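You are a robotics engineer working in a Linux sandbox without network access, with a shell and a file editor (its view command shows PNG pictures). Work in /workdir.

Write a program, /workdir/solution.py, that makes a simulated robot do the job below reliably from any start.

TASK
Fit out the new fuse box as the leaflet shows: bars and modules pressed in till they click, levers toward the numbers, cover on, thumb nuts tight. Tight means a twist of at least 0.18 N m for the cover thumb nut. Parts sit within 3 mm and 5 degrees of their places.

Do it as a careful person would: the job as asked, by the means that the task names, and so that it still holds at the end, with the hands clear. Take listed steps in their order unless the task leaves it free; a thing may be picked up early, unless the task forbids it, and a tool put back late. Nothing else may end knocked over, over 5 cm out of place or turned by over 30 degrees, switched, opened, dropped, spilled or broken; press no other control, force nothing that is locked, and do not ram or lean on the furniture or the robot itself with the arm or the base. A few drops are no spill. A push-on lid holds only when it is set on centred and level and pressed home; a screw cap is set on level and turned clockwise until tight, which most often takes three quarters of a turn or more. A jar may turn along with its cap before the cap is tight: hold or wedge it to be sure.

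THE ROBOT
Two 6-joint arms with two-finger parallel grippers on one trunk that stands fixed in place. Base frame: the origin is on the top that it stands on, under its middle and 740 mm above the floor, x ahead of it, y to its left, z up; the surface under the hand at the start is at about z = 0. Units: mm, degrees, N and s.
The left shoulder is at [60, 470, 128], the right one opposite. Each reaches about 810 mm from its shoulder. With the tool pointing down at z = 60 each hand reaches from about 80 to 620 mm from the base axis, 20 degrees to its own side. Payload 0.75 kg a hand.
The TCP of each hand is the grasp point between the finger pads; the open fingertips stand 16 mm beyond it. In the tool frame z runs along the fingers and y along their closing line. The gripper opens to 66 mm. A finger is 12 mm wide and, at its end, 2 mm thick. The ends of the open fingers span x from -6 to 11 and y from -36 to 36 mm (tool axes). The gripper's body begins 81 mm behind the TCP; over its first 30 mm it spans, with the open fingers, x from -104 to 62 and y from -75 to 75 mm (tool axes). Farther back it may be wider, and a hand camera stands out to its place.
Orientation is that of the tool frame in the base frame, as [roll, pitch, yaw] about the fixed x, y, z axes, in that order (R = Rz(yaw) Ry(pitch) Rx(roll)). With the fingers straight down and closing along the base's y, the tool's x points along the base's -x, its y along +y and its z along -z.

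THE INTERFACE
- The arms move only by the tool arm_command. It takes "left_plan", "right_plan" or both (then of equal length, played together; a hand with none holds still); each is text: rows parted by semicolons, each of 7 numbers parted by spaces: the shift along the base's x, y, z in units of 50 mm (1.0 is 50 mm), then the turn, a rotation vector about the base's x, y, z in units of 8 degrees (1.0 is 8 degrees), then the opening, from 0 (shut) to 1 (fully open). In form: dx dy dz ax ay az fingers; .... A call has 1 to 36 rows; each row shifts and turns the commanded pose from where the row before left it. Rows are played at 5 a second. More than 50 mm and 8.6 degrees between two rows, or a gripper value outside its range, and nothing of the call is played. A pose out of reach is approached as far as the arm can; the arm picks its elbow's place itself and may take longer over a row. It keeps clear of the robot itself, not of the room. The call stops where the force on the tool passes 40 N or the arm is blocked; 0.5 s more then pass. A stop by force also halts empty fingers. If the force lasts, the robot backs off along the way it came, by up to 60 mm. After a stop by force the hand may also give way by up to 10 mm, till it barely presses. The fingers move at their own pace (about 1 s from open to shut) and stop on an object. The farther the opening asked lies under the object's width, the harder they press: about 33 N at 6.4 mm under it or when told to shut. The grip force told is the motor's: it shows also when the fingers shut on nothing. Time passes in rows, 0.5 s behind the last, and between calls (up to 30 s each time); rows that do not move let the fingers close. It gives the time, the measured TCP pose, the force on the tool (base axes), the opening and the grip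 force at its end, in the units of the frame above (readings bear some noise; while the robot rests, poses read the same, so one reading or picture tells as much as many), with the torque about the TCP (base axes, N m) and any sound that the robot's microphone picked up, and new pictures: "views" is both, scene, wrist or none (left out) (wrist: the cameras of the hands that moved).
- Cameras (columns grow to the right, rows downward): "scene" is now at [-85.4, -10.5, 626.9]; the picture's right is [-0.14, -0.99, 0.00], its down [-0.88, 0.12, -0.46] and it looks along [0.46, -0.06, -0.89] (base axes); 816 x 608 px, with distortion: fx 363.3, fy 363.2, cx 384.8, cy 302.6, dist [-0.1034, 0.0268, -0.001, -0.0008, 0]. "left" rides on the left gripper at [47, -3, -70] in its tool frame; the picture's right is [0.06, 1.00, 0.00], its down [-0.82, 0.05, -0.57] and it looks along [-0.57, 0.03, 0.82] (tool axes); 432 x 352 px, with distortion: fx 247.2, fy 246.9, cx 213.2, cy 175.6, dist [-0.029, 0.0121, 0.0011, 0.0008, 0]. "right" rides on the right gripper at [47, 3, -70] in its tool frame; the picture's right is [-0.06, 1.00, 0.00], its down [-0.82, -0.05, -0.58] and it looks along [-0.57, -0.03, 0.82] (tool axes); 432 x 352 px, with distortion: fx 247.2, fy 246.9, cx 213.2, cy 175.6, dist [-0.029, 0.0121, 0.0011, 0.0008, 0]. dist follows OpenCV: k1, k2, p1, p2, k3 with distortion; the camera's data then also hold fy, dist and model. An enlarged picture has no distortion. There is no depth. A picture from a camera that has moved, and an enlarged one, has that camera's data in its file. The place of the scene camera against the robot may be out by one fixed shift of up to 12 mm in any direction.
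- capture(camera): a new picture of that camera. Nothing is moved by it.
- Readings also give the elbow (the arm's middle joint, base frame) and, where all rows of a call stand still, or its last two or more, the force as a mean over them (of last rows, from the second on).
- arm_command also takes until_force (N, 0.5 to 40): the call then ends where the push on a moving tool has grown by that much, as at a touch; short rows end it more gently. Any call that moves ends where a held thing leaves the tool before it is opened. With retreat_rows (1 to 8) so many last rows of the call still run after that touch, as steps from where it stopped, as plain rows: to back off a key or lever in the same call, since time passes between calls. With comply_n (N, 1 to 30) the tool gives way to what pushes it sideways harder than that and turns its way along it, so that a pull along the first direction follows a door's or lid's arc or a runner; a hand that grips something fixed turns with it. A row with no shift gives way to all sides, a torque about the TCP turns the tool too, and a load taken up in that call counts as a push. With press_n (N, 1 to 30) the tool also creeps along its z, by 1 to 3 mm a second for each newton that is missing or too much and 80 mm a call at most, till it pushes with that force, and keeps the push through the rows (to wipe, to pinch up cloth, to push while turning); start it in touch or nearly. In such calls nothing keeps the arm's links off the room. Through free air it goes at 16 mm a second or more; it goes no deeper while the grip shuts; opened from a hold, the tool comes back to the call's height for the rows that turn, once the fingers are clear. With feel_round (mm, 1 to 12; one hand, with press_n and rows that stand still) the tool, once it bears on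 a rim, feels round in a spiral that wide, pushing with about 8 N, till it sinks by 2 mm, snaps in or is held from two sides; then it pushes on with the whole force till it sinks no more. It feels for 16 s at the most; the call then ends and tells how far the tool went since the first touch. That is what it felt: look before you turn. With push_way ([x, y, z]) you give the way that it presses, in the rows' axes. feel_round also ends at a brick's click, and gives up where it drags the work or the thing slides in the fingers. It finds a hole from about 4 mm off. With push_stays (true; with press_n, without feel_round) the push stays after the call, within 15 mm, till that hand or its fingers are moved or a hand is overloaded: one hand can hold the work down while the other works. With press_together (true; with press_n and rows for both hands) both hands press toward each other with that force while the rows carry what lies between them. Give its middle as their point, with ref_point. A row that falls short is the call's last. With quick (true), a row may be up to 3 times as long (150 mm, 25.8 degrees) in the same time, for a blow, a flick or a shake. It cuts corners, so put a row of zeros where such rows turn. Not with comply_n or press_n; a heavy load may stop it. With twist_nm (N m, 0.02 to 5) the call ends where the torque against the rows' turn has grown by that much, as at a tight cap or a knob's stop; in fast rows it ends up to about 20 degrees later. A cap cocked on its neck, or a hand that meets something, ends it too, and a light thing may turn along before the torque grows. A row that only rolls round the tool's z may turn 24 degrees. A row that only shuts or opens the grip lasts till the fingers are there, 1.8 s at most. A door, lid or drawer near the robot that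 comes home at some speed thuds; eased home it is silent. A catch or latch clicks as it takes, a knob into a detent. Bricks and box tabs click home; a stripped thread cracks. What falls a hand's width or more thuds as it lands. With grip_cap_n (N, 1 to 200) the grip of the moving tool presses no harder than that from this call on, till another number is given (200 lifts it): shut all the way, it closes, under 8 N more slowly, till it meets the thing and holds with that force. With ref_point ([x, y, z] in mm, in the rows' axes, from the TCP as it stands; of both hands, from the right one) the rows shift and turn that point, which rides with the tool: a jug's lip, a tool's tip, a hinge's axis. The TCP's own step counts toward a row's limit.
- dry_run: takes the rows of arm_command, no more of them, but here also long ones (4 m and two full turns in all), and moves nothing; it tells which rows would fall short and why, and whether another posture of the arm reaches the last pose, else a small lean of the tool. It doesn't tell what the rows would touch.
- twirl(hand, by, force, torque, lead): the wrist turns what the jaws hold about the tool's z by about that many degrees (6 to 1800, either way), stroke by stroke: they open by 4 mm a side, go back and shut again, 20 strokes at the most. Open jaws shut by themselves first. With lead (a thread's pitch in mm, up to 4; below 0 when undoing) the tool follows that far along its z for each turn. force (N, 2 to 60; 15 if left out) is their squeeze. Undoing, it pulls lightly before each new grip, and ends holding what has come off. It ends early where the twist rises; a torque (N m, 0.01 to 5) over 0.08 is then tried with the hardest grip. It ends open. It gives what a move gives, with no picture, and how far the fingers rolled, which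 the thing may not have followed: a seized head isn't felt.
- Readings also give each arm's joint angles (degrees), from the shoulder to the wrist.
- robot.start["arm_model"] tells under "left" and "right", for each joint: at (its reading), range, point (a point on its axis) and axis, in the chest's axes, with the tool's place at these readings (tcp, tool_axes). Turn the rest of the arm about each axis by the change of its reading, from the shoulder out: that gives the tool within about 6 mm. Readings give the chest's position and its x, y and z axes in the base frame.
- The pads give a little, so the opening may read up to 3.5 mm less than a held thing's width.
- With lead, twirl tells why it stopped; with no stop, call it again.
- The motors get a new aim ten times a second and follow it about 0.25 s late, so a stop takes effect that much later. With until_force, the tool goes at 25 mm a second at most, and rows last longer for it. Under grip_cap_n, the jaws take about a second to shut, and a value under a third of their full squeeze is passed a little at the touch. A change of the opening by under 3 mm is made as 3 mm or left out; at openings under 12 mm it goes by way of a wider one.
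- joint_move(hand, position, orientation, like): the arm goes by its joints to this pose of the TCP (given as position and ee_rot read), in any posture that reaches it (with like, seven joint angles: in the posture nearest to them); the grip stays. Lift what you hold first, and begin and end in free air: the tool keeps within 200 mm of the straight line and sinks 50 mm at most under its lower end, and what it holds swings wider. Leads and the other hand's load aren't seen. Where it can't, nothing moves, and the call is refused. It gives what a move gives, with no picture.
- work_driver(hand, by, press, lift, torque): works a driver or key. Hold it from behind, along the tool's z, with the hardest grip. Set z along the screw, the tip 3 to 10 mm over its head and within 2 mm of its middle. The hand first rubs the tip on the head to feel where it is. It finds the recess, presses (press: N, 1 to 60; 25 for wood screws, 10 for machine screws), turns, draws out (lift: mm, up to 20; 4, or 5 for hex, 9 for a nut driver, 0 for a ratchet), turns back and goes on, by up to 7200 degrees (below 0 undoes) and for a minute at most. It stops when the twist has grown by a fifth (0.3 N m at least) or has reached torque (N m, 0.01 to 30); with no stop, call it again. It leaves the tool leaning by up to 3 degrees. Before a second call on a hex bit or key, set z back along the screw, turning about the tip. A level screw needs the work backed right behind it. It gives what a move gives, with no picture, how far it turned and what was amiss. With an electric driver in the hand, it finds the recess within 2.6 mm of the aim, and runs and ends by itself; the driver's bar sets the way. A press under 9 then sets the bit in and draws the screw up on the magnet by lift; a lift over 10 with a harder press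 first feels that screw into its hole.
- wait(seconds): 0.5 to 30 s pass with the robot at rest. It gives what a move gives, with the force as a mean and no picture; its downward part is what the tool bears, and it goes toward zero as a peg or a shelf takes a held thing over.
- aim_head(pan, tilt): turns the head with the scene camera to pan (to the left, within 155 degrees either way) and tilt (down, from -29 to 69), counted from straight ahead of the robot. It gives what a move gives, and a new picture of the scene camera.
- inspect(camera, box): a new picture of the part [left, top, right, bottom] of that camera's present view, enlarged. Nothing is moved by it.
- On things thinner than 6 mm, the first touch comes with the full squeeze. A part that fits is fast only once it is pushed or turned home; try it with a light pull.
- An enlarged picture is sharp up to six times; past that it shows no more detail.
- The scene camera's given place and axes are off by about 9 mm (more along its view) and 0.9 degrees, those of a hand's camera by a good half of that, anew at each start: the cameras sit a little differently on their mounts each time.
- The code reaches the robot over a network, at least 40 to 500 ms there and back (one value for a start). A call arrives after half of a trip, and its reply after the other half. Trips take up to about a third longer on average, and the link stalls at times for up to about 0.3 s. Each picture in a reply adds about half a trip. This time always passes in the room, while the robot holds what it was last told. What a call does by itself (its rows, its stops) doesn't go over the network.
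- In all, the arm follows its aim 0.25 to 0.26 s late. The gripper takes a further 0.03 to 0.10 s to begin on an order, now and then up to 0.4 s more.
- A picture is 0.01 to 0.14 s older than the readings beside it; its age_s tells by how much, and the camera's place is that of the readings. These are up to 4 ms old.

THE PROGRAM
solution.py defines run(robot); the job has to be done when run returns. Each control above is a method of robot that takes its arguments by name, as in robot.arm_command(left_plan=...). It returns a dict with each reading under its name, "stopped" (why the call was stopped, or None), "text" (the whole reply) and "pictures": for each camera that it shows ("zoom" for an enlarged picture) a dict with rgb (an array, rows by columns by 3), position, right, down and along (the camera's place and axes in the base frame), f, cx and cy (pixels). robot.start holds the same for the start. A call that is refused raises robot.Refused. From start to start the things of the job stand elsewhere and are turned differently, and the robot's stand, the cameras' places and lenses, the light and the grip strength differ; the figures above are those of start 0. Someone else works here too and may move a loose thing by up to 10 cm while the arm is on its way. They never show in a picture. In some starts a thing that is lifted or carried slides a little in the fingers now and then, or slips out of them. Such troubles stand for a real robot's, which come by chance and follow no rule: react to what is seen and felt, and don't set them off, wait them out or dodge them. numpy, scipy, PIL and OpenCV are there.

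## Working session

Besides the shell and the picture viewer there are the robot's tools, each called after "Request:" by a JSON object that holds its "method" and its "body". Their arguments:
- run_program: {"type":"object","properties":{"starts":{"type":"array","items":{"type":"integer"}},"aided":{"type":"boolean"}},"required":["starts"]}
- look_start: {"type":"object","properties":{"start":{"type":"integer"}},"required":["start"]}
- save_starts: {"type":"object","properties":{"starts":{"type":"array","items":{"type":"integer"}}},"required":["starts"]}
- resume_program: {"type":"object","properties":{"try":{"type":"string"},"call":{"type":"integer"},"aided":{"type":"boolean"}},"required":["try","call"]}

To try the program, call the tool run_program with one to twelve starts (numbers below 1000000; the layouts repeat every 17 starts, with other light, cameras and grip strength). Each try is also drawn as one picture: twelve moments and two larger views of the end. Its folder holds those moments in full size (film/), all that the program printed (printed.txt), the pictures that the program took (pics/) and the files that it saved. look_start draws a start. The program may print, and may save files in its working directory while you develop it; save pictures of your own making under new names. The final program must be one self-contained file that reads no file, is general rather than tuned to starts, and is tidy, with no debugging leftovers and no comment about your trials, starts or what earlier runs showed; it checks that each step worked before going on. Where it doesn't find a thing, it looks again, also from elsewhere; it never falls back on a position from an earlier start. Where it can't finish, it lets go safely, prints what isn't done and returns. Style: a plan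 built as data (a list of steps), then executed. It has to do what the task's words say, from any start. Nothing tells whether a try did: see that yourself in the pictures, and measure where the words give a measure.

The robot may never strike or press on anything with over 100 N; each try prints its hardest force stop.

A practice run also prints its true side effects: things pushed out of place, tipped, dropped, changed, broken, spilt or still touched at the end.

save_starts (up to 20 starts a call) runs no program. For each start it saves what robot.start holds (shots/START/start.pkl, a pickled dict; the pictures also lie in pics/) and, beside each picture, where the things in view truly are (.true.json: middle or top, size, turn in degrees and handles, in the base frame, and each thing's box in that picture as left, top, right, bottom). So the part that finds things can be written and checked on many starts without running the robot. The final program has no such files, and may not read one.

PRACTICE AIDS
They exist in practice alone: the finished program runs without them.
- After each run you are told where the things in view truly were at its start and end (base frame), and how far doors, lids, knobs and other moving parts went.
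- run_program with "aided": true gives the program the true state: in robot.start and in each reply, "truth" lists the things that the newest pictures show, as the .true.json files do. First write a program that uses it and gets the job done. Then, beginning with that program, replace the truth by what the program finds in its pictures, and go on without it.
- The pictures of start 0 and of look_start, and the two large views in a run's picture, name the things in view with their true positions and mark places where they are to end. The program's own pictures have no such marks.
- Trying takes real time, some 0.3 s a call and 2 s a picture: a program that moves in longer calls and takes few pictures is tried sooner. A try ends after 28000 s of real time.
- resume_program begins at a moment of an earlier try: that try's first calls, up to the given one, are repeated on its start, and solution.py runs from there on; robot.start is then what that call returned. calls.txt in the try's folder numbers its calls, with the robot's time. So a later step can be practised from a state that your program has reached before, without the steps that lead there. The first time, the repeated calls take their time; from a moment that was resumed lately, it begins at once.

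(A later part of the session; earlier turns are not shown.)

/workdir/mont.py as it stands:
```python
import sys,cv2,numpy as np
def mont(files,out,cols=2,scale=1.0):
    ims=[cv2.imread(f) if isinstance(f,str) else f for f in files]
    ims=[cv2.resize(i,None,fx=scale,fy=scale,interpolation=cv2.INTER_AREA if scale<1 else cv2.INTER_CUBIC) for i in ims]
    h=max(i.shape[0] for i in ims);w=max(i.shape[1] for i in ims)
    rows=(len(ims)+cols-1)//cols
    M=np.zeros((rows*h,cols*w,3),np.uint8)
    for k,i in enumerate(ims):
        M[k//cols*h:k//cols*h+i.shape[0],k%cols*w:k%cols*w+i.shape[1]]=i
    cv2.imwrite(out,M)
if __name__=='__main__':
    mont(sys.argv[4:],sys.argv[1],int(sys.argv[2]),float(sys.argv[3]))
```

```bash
        return self.centre + self.f * local[..., :2] / np.maximum(local[..., 2:], 1.0)

    def rays(self, pixels):
        flat = (np.asarray(pixels, float) - self.centre) / self.f
        return np.concatenate([flat, np.ones(flat.shape[:-1] + (1,))], -1) @ self.T[:3, :3].T

    def on_plane(self, pixels, height):
        rays = self.rays(pixels)
        return self.eye + rays * ((height - self.eye[2]) / np.minimum(rays[..., 2], -1e-3))[..., None]

    def shows(self, pixels, border=3):
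        return np.all((pixels > border) & (pixels < np.array([self.width, self.height]) - 1 - border), -1)

    def scale(self, point):
        """Pixels to the millimetre at a point."""
        return self.f / size(point - self.eye)

    def hidden(self, points, things):
        behind = np.zeros(len(points), bool)
        for shape, T in things:
            behind |= ~shape.sees(apply(inverse(T), self.eye), apply(inverse(T), points))
        return behind

    def render(self, pixels, things):
        """For each pixel the thing that it should show (-1 for the table), its colour and its shading."""
        rays, nearest = self.rays(pixels), np.full(len(pixels), np.inf)
        which, colours, shade = np.full(len(pixels), -1), np.zeros(len(pixels), int), np.ones(len(pixels))
        for index, (shape, T) in enumerate(things):
            depth, plane = shape.cast(apply(inverse(T), self.eye), rays @ T[:3, :3])
            front = depth < nearest
            which[front], nearest[front] = index, depth[front]
            colours[front] = shape.colours[shape.plane_piece[plane[front]]]
            shade[front] = 0.78 + 0.22 * (shape.planes[plane[front], :3] @ T[2, :3])
        return which, colours, shade

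    def silhouette(self, things, grow=0):
        mask = np.zeros((self.height, self.width), np.uint8)
        for shape, T in things:
            for vertices, _ in shape.pieces:
                corners = np.clip(self.project(apply(T, vertices)), -1e4, 1e4).round().astype(np.int32)
                cv2.fillConvexPoly(mask, cv2.convexHull(corners), 1)
        return cv2.dilate(mask, np.ones((2 * grow + 1,) * 2, np.uint8)) > 0

    @cached_property
    def cast(self):
        """The tint and brightness of the picture, judged by the table."""
        if self.known_cast is not None:
            return self.known_cast
        off = self.tone[::4, ::4].reshape(-1, 3) - tone_of(COLOURS["table"])
        cast = np.zeros(3)
        for _ in range(6):
            rest = off - cast
            weight = np.exp(-0.5 * ((rest.std(1) / 0.08) ** 2 + (rest.mean(1) / 0.3) ** 2))
            cast = weight @ off / (weight.sum() + 1.0)
        return cast

    def likeness(self, colour):
        """How much each pixel looks like a colour, from 0 to 1, with room for shade and glare."""
        if colour not in self.maps:
            tone = tone_of(PALETTE[colour])
            tint, off = tone - tone.mean(), self.tone - np.float32(self.cast + tone)
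            cover = 0.3 ** 2 * np.ones((3, 3)) + 0.33 ** 2 * np.outer(tint, tint) + 0.075 ** 2 * np.eye(3)
            cover += 0.25 ** 2 * np.outer(*[tone_of(COLOURS["table"]) - tone_of(COLOURS["table"]).mean()] * 2) * (size(tint) < 0.1)
            far = np.sum(cv2.transform(off, np.linalg.inv(np.linalg.cholesky(cover))) ** 2, -1)
            self.maps[colour] = 1.0 / (1.0 + (far / 5.0) ** 3)
        return self.maps[colour]

    def slopes(self, blur):
        if ("slopes", blur) not in self.maps:
            smooth = cv2.GaussianBlur(self.tone, (0, 0), blur)
            self.maps["slopes", blur] = cv2.Sobel(smooth, -1, 1, 0) / 8, cv2.Sobel(smooth, -1, 0, 1) / 8
        return self.maps["slopes", blur]

    def ridges(self, blur):
        """The strength of the edges times the cosine and sine of twice their direction, spread by `blur` pixels."""
        if ("ridges", blur) not in self.maps:
            x, y = self.slopes(0.3)
            xx, yy, xy = np.sum(x * x, -1), np.sum(y * y, -1), np.sum(x * y, -1)
            double = np.dstack([yy - xx, -2 * xy]) / (xx + yy + 0.03 ** 2)[..., None]
            double = cv2.GaussianBlur(double, (0, 0), blur) * max(1.0, 0.7 * blur)
            self.maps["ridges", blur] = double / np.maximum(size(double), 1.0)[..., None]
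        return self.maps["ridges", blur]


# ---------------------------------------------------------------------------
# Fitting a shape to pictures by its edges
# ---------------------------------------------------------------------------

def agreement(step, expected, faint):
    """How much a step in tone looks like an edge with the expected step, from 0 to 1."""
    squared = np.sum(step * step, -1)
    lean = np.sum(step * expected, -1) / np.sqrt(squared + 1e-8) - 0.35 * size(expected)
    return squared / (squared + faint ** 2) * np.clip(0.55 + lean / 0.15, 0, 1)


class Outline:
    """The edges of a thing that a view should show, and the step in tone across each."""

    def __init__(self, view, shape, T, others=(), most=500):
        points, ways, _ = shape.edges
        index = np.flatnonzero(view.shows(view.project(apply(T, points))))
        index = index[::1 + len(index) // (3 * most)]
        index = index[shape.edges_seen(apply(inverse(T), view.eye), index)]
        index = index[~view.hidden(apply(T, points[index]), others)]
        self.view, self.local, self.ways = view, points[index], ways[index]
        self.place(T)
        sides = np.vstack([self.pixels + 0.7 * self.normals, self.pixels - 0.7 * self.normals])
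        _, colours, shade = view.render(sides, [(shape, T), *others])
        self.steps = np.subtract(*tone_of(PALETTE[colours] * shade[:, None]).reshape(2, -1, 3))
        self.offsets = self.strengths = None

    def place(self, T):
        points = apply(T, self.local)
        self.pixels = self.view.project(points)
        self.along = unit(self.view.project(points + self.ways @ T[:3, :3].T * 0.2) - self.pixels)
        self.normals = self.along[:, ::-1] * (1, -1)

    def search(self, T, reach):
        """Finds the candidate edges within `reach` pixels across each sample."""
        self.place(T)
        steps = np.arange(-reach - 2, reach + 2.01, 0.5)
        line = self.pixels[:, None] + steps[:, None] * self.normals[:, None]
        corner = (self.view.width - 1, self.view.height - 1)
        profile = sum(sample(self.view.tone, np.clip(line + side * self.along[:, None], 0, corner)) for side in (-1.5, 0, 1.5))
        change = (profile[:, 2:] - profile[:, :-2]) / 3
        slope = size(change)
        before, here, after = slope[:, :-4], slope[:, 2:-2], slope[:, 4:]
        peak = (here >= slope[:, 1:-3]) & (here > slope[:, 3:-1])
        self.offsets = steps[3:-3] + np.clip((after - before) / (2 * (2 * here - before - after) + 1e-6), -0.5, 0.5)
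        self.strengths = peak * agreement(change[:, 2:-2], self.steps[:, None], 0.04)

    def match(self, T, spread):
        """Distances to the most likely edges, their weights, and the rates by a small move of the thing."""
        points = apply(T, self.local)
        distance = self.offsets - np.sum((self.view.project(points) - self.pixels) * self.normals, 1)[:, None]
        weight = self.strengths * np.exp(-0.5 * (distance / spread) ** 2)
        best = (np.arange(len(points)), weight.argmax(1))
        local = (points - self.view.eye) @ self.view.T[:3, :3]
        rate = np.c_[self.normals, -np.sum(self.normals * local[:, :2], 1) / local[:, 2]] * self.view.f / local[:, 2:]
        rate = rate @ self.view.T[:3, :3].T
        return distance[best], weight[best], np.c_[rate, np.radians(np.cross(points - T[:3, 3], rate))]


@dataclass
class Fit:
    """A fitted pose, how well it is known, and the share of its edges that were found."""
    T: np.ndarray
    information: np.ndarray
    quality: float


def fit_edges(view, shape, T, prior, others=(), reaches=(8, 4, 2), expected=None):
    """Moves the shape from T till its edges meet the view's. `prior` weighs the pose `expected` (T unless given)."""
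    expected = T if expected is None else expected
    fit = Fit(T, np.zeros((6, 6)), 0.0)
    for stage, reach in enumerate(reaches):
        if stage % 2 == 0:
            outline = Outline(view, shape, T, others)
        if len(outline.local) < 12:
            break
        outline.search(T, reach)
        for spread in np.geomspace(reach / 1.5, max(reach / 4, 0.8), 4):
            distance, weight, rate = outline.match(T, spread)
            scaled = weight / (0.3 * spread ** 2) / max(1.0, len(weight) / 80.0)
            information = rate.T @ (rate * scaled[:, None])
            pull = rate.T @ (scaled * distance) + prior @ difference(expected, T)
            T = moved(T, np.linalg.solve(information + prior, pull))
            fit = Fit(T, information, float(weight.mean()))
    return fit


def hunt(view, shape, T, prior, others=()):
    """The pose near T, within the prior's spread, whose edges agree best with the view; by a narrowing search."""
    outline = Outline(view, shape, T, others, 110)
    if len(outline.local) < 12:
        return T
    normals = outline.normals[None, :, :, None].astype(np.float32)
    factor = np.linalg.cholesky(np.linalg.inv(prior))
    pixels = np.sqrt(np.mean(np.sum(np.square(outline_rates(outline, T) @ factor), 1)))
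    blurs = [blur for blur in (6.0, 4.5, 3.0) if blur < pixels / 2] + [2.4, 1.8, 1.4, 1.0, 1.0]
    moves = RANDOM.standard_normal((int(np.clip(100 * pixels, 500, 3000)), 6)) @ factor.T
    for blur in blurs:
        slopes, seen = view.slopes(blur), view.project(apply(moved(T, moves), outline.local))
        change = sample(slopes[0], seen) * normals[:, :, 0] + sample(slopes[1], seen) * normals[:, :, 1]
        score = agreement(change, outline.steps, 0.07 / blur).mean(1) - 0.002 * np.sum(moves @ prior * moves, 1)
        best = moves[np.argsort(-score)[:16]]
        moves = np.vstack([best, np.repeat(best, 20, 0) + RANDOM.standard_normal((320, 16)) / 8 @ (best - best.mean(0))])
    return moved(T, best[0])


def outline_rates(outline, T):
    outline.search(T, 1)
    return outline.match(T, 1.0)[2]


def colour_match(view, shape, T, others=()):
    """The share of the thing's pixels that have its colours, with its rarer colours counting more."""
    corners = view.project(apply(T, shape.vertices))
    pixels = RANDOM.uniform(corners.min(0), corners.max(0), (1500, 2))
    pixels = pixels[view.shows(pixels)]
    which, colours, _ = view.render(pixels, [(shape, T), *others])
    shares, weights = [], []
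    for colour in np.unique(colours[which == 0]):
        own = pixels[(which == 0) & (colours == colour)]
        shares.append(sample(view.likeness(colour), own[None]).mean())
        weights.append(np.sqrt(len(own)))
    return float(np.average(shares, weights=weights)) if shares else 0.0


# ---------------------------------------------------------------------------
# Searching a picture for a thing that rests on the table
# ---------------------------------------------------------------------------

TABLE_LOW, TABLE_HIGH = np.array([-40.0, -1000.0]), np.array([720.0, 1000.0])


def resemblance(view, shape, poses, blur, with_edges=True):
    """How well the shape matches the view's colours and edges at each of many poses."""
    sketch = shape.sketch
    eyes = apply(inverse(poses), view.eye[None])[:, 0]
    side = np.argmax(unit(eyes - shape.middle) @ sketch.directions.T, 1)
    pixels, weights = view.project(apply(poses, sketch.face_points)), sketch.face_weights[side]
    likeness = np.zeros(weights.shape)
    for colour in np.unique(sketch.face_colours):
        own = sketch.face_colours == colour
        likeness[:, own] = sample(view.likeness(colour), pixels[:, own])
    weights = weights * np.where(view.shows(pixels), 1.0, 0.15)
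    score = np.sum(likeness * weights, 1) / (weights.sum(1) + 1e-6)
    if not with_edges:
        return score
    pixels = view.project(apply(poses, sketch.edge_points))
    x, y = np.moveaxis(unit(view.project(apply(poses, sketch.edge_points + sketch.edge_ways)) - pixels), -1, 0)
    ridges = sample(view.ridges(blur), pixels)
    weights = sketch.edge_weights[side] * np.where(view.shows(pixels), 1.0, 0.15)
    found = np.maximum(ridges[..., 0] * (x * x - y * y) + ridges[..., 1] * 2 * x * y, -0.2)
    return (score + np.sum(found * weights, 1) / (weights.sum(1) + 1e-6)) / 2


def guesses(view, kind, allowed, count):
    """Random poses on the table that put the thing's telling colour on pixels of that colour."""
    colour, sketch = COLOUR_NAMES.index(kind.colour), kind.shape.sketch
    rows, columns = np.nonzero((view.likeness(colour) > 0.5) & allowed)
    pixels = np.c_[columns, rows]
    ground = view.on_plane(pixels, 20.0)[:, :2]
    pixels = pixels[np.all((ground > TABLE_LOW) & (ground < TABLE_HIGH), 1)]
    if not len(pixels):
        return np.zeros((0, 4, 4))
    count = min(count, 400 + 8 * len(pixels))
    poses = turn(2, RANDOM.uniform(0, 360, count)) @ kind.rests[RANDOM.integers(len(kind.rests), size=count)]
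    own = sketch.face_points[sketch.face_colours == colour]
    points = apply(poses, own[RANDOM.integers(len(own), size=count), None])[:, 0]
    return pose(view.on_plane(pixels[RANDOM.integers(len(pixels), size=count)], points[:, 2]) - points) @ poses


def distinct(kind, poses, scores, count, apart):
    """The best poses, leaving out those that differ from a better one by less than `apart` of the thing's size."""
    marks = apply(poses, np.array([kind.shape.low, kind.shape.high, kind.shape.middle])).reshape(len(poses), -1)
    scores, chosen = scores.copy(), []
    while len(chosen) < count and scores.max() > -1:
        chosen.append(scores.argmax())
        scores[size(marks - marks[chosen[-1]]) < apart * kind.shape.span] = -1
    return poses[chosen]


def search(view, kind, allowed, count=6000, keep=6):
    """The most likely poses of a thing on the table, best first, starting from the allowed pixels."""
    shape, poses = kind.shape, guesses(view, kind, allowed, count)
    if not len(poses):
        return poses
    blur = max(1.0, round(shape.span * view.scale(poses[:, :3, 3].mean(0)) / 40))
    poses = poses[np.argsort(-resemblance(view, shape, poses, blur, False))[:count // 3]]
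    poses = distinct(kind, poses, resemblance(view, shape, poses, blur), 60, 0.2)
    for step, survivors in ((0.06, 50), (0.05, 36), (0.035, 24), (0.025, 16), (0.015, 12), (0.01, keep)):
        x, y, yaw = RANDOM.standard_normal((3, len(poses), 16)) * step * (np.arange(16) > 0)
        middles = pose(apply(poses, shape.middle[None]))
        tried = middles @ shift(x * shape.span * 0.7, y * shape.span * 0.7) @ turn(2, yaw * 150) @ inverse(middles) @ poses[:, None]
        scores = resemblance(view, shape, tried.reshape(-1, 4, 4), blur if step > 0.02 else max(1.0, blur / 2)).reshape(-1, 16)
        poses = distinct(kind, tried[np.arange(len(poses)), scores.argmax(1)], scores.max(1), survivors, 0.15)
    return poses
EOF
cat > lib.py <<'EOF'
"""dev: load the sources into one namespace"""
import os;os.environ['OPENBLAS_NUM_THREADS']='1'
import glob,pickle,time,sys
for f in sorted(glob.glob('/workdir/src/*.py')): exec(compile(open(f).read(),f,'exec'))
from mont import mont
cv2.setNumThreads(1)
np.set_printoptions(suppress=True,linewidth=200,precision=2)
def draw(view,things,scale=2,crop=None,others=(),r=12):
    im=cv2.resize(view.rgb[:,:,::-1],None,fx=scale,fy=scale,interpolation=cv2.INTER_CUBIC)
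    for k,(sh,T) in enumerate(things):
        o=Outline(view,sh,T,[t for t in things if t[1] is not T]+list(others),5000)
        for u,v in (o.pixels+0.5)*scale-0.5: cv2.circle(im,(int(u*16),int(v*16)),r,[(255,0,255),(0,255,0),(255,128,0),(0,0,255)][k%4],-1,cv2.LINE_AA,4)
    if crop is not None:
        sh,T=things[0];uv=view.project(apply(T,sh.vertices))*scale;a=np.maximum(uv.min(0)-crop,0).astype(int);b=(uv.max(0)+crop).astype(int)
        im=im[a[1]:b[1],a[0]:b[0]]
    return im
def oldlog(s): return pickle.load(open(sorted(glob.glob(f'/workdir/runs/0[01]?_start{s}/log.pkl'))[-1],'rb'))
KINDS={s.name:s.kind for s in PLAN}
EOF
cat > u1.py <<'EOF'
from lib import *
ims=[]
order=['cover','main switch','yellow breaker','blue breaker','orange breaker','green breaker','purple breaker','earth leakage switch','neutral bar','earth bar','blank module','first thumb nut','second thumb nut']
for s in map(int,sys.argv[1:]):
    L=oldlog(s);v=View(L['full']);known=[];t0=time.time();print(s,v.cast,v.f)
    for name,k in [('base',BASE)]+[('leaf',LEAFLET)]*3+[(n,KINDS[n]) for n in order]:
        t1=time.time();P=search(v,k,~v.silhouette(known,2))
        if not len(P): print(name,'none');continue
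        sc=resemblance(v,k.shape,P,1.0);known.append((k.shape,P[0]))
        print(f'{name[:10]} {sc[:3]} {time.time()-t1:.1f}s',end='; ')
    print(time.time()-t0);ims.append(draw(v,known,1.2,r=9)[40:600])
mont(ims,'view/a.png',2)
EOF
python3 u1.py 17 19 21 23 24 29
```

```text
17 [-0.34 -0.27 -0.11] 363.1
base [0.58 0.47 0.49] 1.0s; leaf [0.42 0.38 0.41] 0.5s; leaf [0.4  0.35 0.35] 0.4s; leaf [0.37 0.36 0.37] 0.3s; cover [0.56 0.46 0.42] 0.5s; main switc [0.39 0.35 0.29] 0.3s; yellow bre [0.53 0.51 0.49] 0.4s; blue break [0.5  0.33 0.33] 0.3s; orange bre [0.55 0.53 0.52] 0.4s; green breaker none
purple breaker none
earth leak [0.59 0.55 0.53] 0.4s; neutral ba [0.58 0.56 0.49] 0.3s; earth bar none
blank modu [0.66 0.63 0.6 ] 0.4s; first thum [0.56 0.54 0.53] 0.4s; second thu [0.48 0.48 0.48] 0.3s; 6.4062089920043945
19 [-0.14 -0.06  0.07] 448.2
base [0.71 0.59 0.46] 0.5s; leaf [0.59 0.57 0.56] 0.4s; leaf [0.56 0.55 0.55] 0.3s; leaf [0.58 0.52 0.52] 0.3s; cover [0.69 0.61 0.6 ] 0.4s; main switc [0.5  0.48 0.46] 0.3s; yellow bre [0.53 0.51 0.51] 0.3s; blue break [0.59 0.51 0.5 ] 0.3s; orange bre [0.57 0.56 0.54] 0.4s; green breaker none
purple bre [0.49 0.39 0.32] 0.2s; earth leak [0.65 0.64 0.62] 0.6s; neutral ba [0.41 0.39 0.39] 0.4s; earth bar none
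blank modu [0.67 0.65 0.63] 0.4s; first thum [0.7  0.68 0.67] 0.3s; second thu [0.67 0.66 0.66] 0.3s; 5.495992183685303
21 [-0.27 -0.21 -0.05] 391.3
base [0.65 0.54 0.52] 0.6s; leaf [0.54 0.51 0.47] 0.4s; leaf [0.46 0.44 0.44] 0.3s; leaf [0.45 0.46 0.43] 0.3s; cover [0.59 0.53 0.45] 0.4s; main switc [0.44 0.42 0.36] 0.2s; yellow bre [0.54 0.53 0.51] 0.3s; blue break [0.57 0.4  0.34] 0.3s; orange bre [0.55 0.54 0.53] 0.4s; green breaker none
purple breaker none
earth leak [0.6 0.6 0.6] 0.3s; neutral ba [0.49 0.47 0.46] 0.2s; earth bar none
blank modu [0.66 0.66 0.63] 0.4s; first thum [0.61 0.6  0.58] 0.4s; second thu [0.69 0.67 0.64] 0.4s; 4.954643249511719
23 [-0.12 -0.04  0.13] 434.5
base [0.64 0.65 0.49] 0.6s; leaf [0.56 0.59 0.46] 0.4s; leaf [0.59 0.53 0.46] 0.4s; leaf [0.54 0.53 0.51] 0.4s; cover [0.66 0.58 0.47] 0.4s; main switc [0.52 0.47 0.41] 0.4s; yellow bre [0.51 0.49 0.48] 0.3s; blue break [0.56 0.41 0.4 ] 0.3s; orange bre [0.57 0.54 0.52] 0.3s; green breaker none
purple breaker none
earth leak [0.55 0.54 0.52] 0.3s; neutral ba [0.63 0.55 0.51] 0.2s; earth bar none
blank modu [0.59 0.57 0.56] 0.4s; first thum [0.68 0.67 0.66] 0.3s; second thu [0.67 0.66 0.65] 0.3s; 5.014339447021484
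24 [-0.15 -0.14 -0.03] 450.0
base [0.7  0.63 0.46] 0.6s; leaf [0.58 0.56 0.53] 0.4s; leaf [0.59 0.51 0.51] 0.4s; leaf [0.55 0.57 0.58] 0.3s; cover [0.75 0.65 0.47] 0.4s; main switc [0.59 0.57 0.48] 0.3s; yellow bre [0.56 0.54 0.54] 0.4s; blue break [0.65 0.48 0.47] 0.3s; orange bre [0.61 0.6  0.57] 0.4s; green brea [0.55 0.4  0.31] 0.2s; purple bre [0.59 0.49 0.43] 0.2s; earth leak [0.66 0.65 0.63] 0.4s; neutral bar none
earth bar none
blank modu [0.73 0.7  0.67] 0.3s; first thum [0.68 0.67 0.66] 0.3s; second thu [0.65 0.64 0.63] 0.3s; 5.102915525436401
29 [-0.17 -0.06  0.17] 369.7
base [0.57 0.5  0.47] 0.5s; leaf [0.41 0.41 0.34] 0.4s; leaf [0.4  0.36 0.37] 0.4s; leaf [0.56 0.36 0.4 ] 0.4s; cover [0.41 0.42 0.41] 0.4s; main switc [0.39 0.38 0.37] 0.2s; yellow bre [0.46 0.43 0.42] 0.3s; blue break [0.53 0.42 0.38] 0.2s; orange bre [0.54 0.53 0.51] 0.4s; green breaker none
purple breaker none
earth leak [0.57 0.56 0.54] 0.3s; neutral ba [0.4  0.39 0.38] 0.2s; earth bar none
blank modu [0.57 0.54 0.53] 0.3s; first thum [0.58 0.57 0.56] 0.3s; second thu [0.63 0.63 0.63] 0.3s; 4.806805849075317
```

View /workdir/view/a.png

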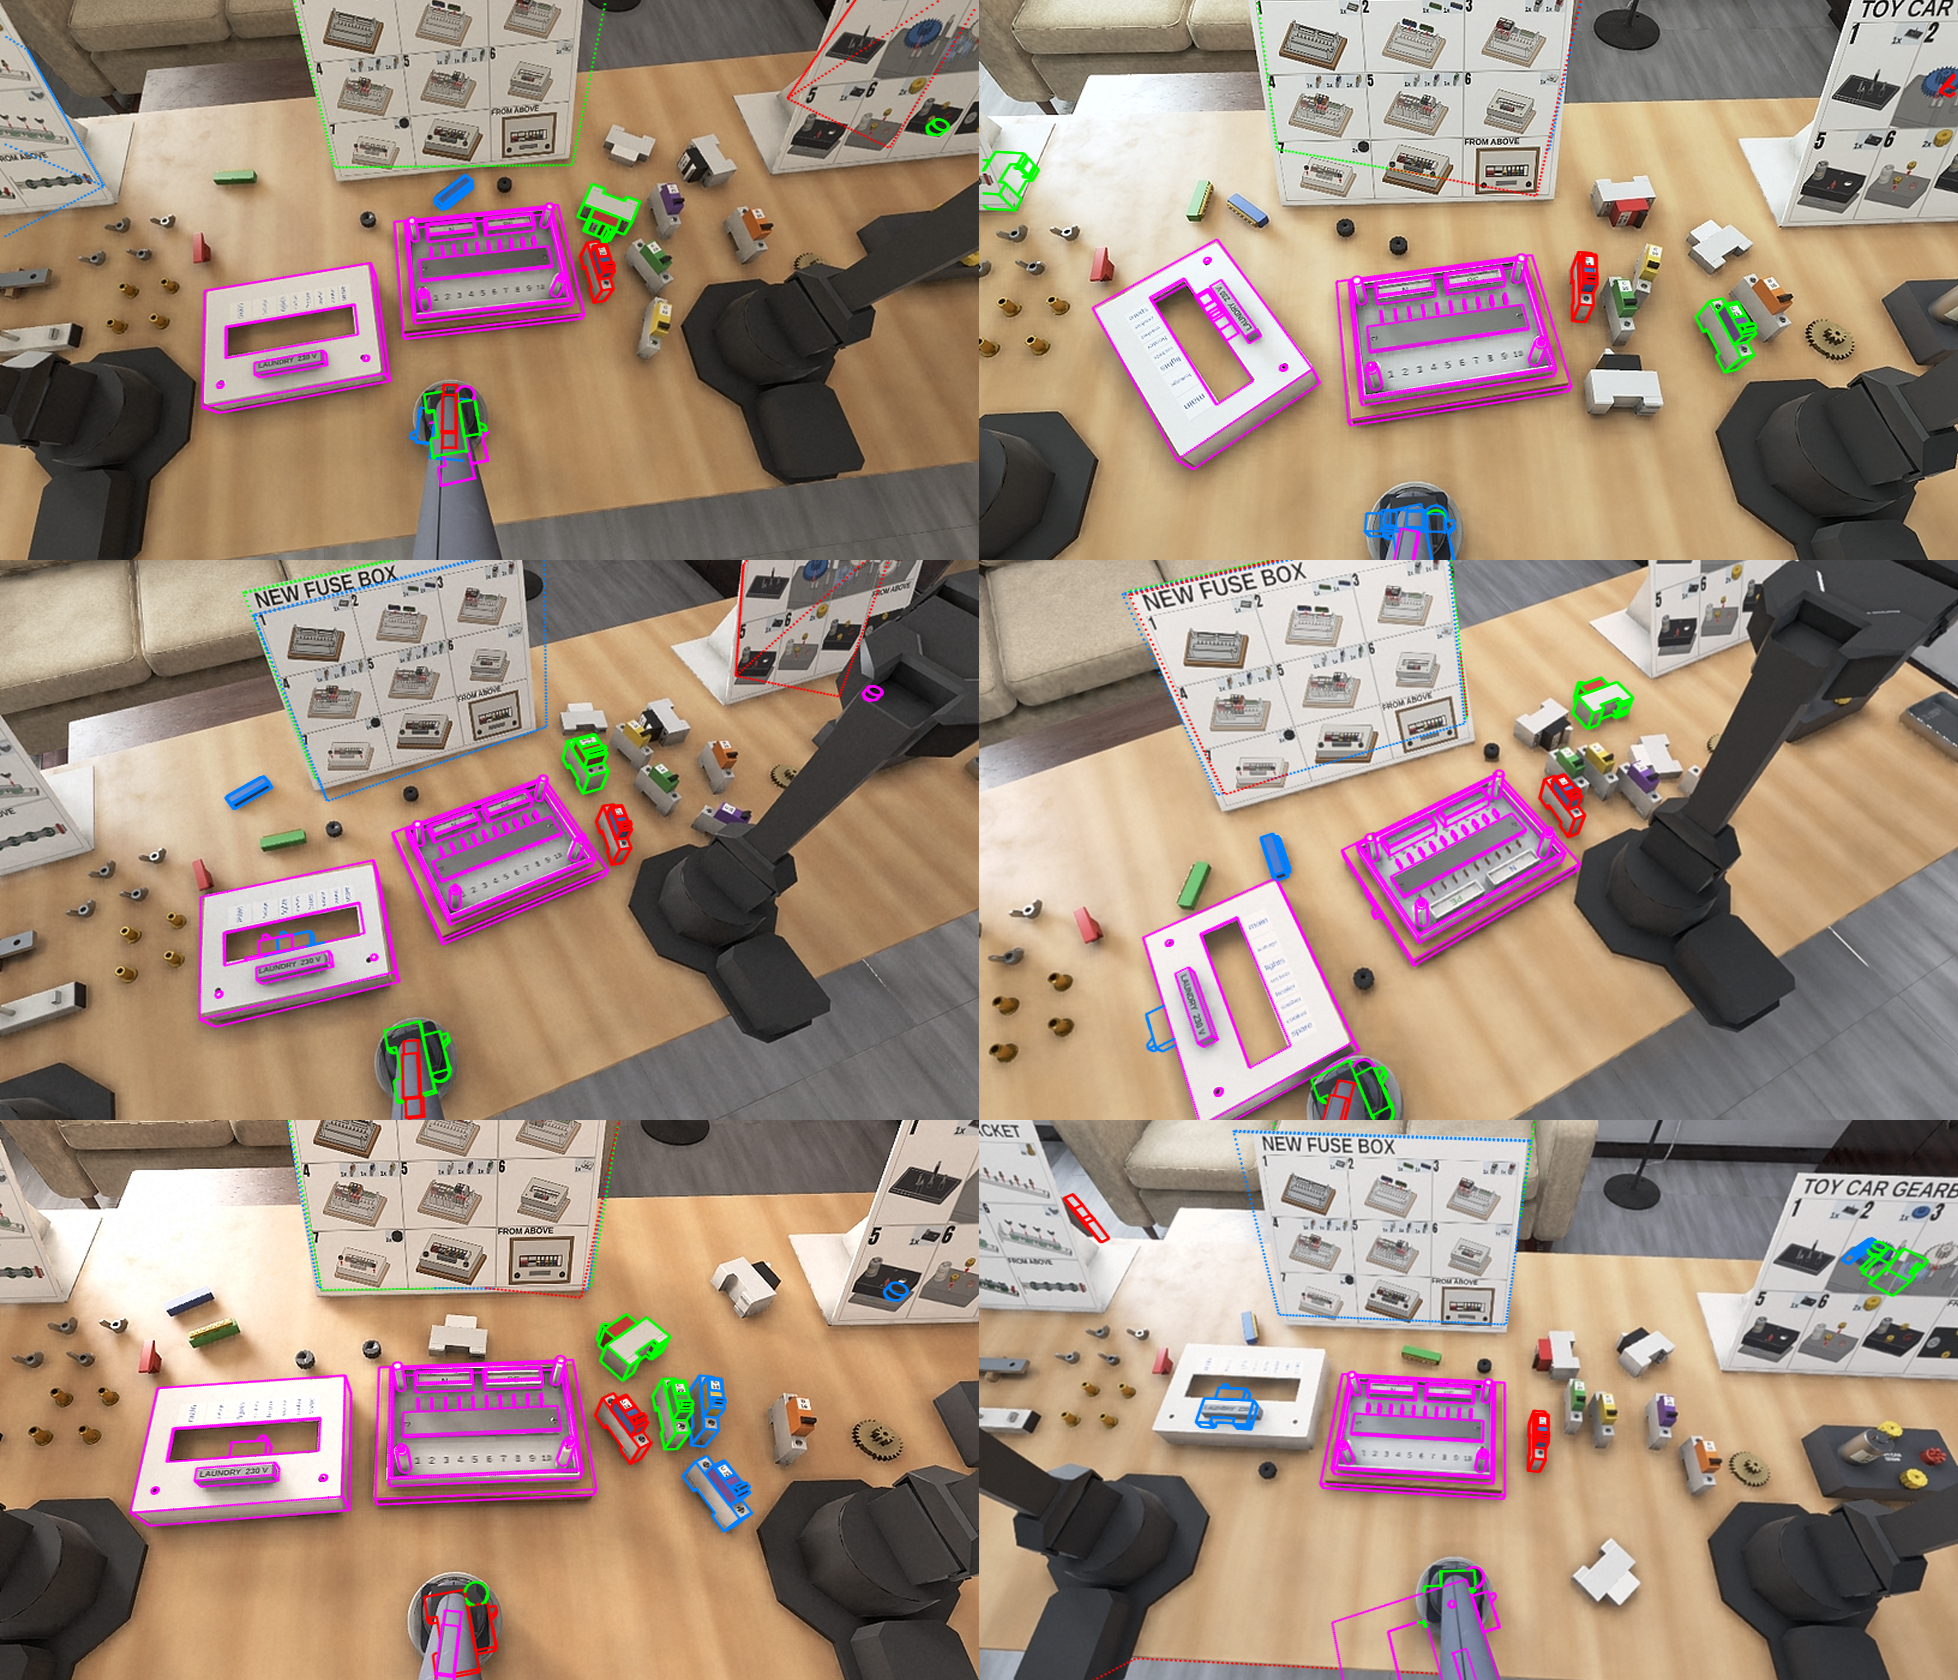

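```bash
cd /workdir && ls && wc -l src/*.py lib.py u1.py
```

```text
__pycache__
basefit.pkl
cal.pkl
calib.pkl
dev0.py
dev1.py
dev2.py
dev3.py
lib.py
modfit.pkl
mods.pkl
mont.py
old
pics
runs
shots
solution.py
src
start0
u1.py
view
wristfit.pkl
  142 src/a_geometry.py
  144 src/b_shapes.py
  182 src/c_parts.py
  322 src/d_vision.py
   18 lib.py
   12 u1.py
  820 total
```

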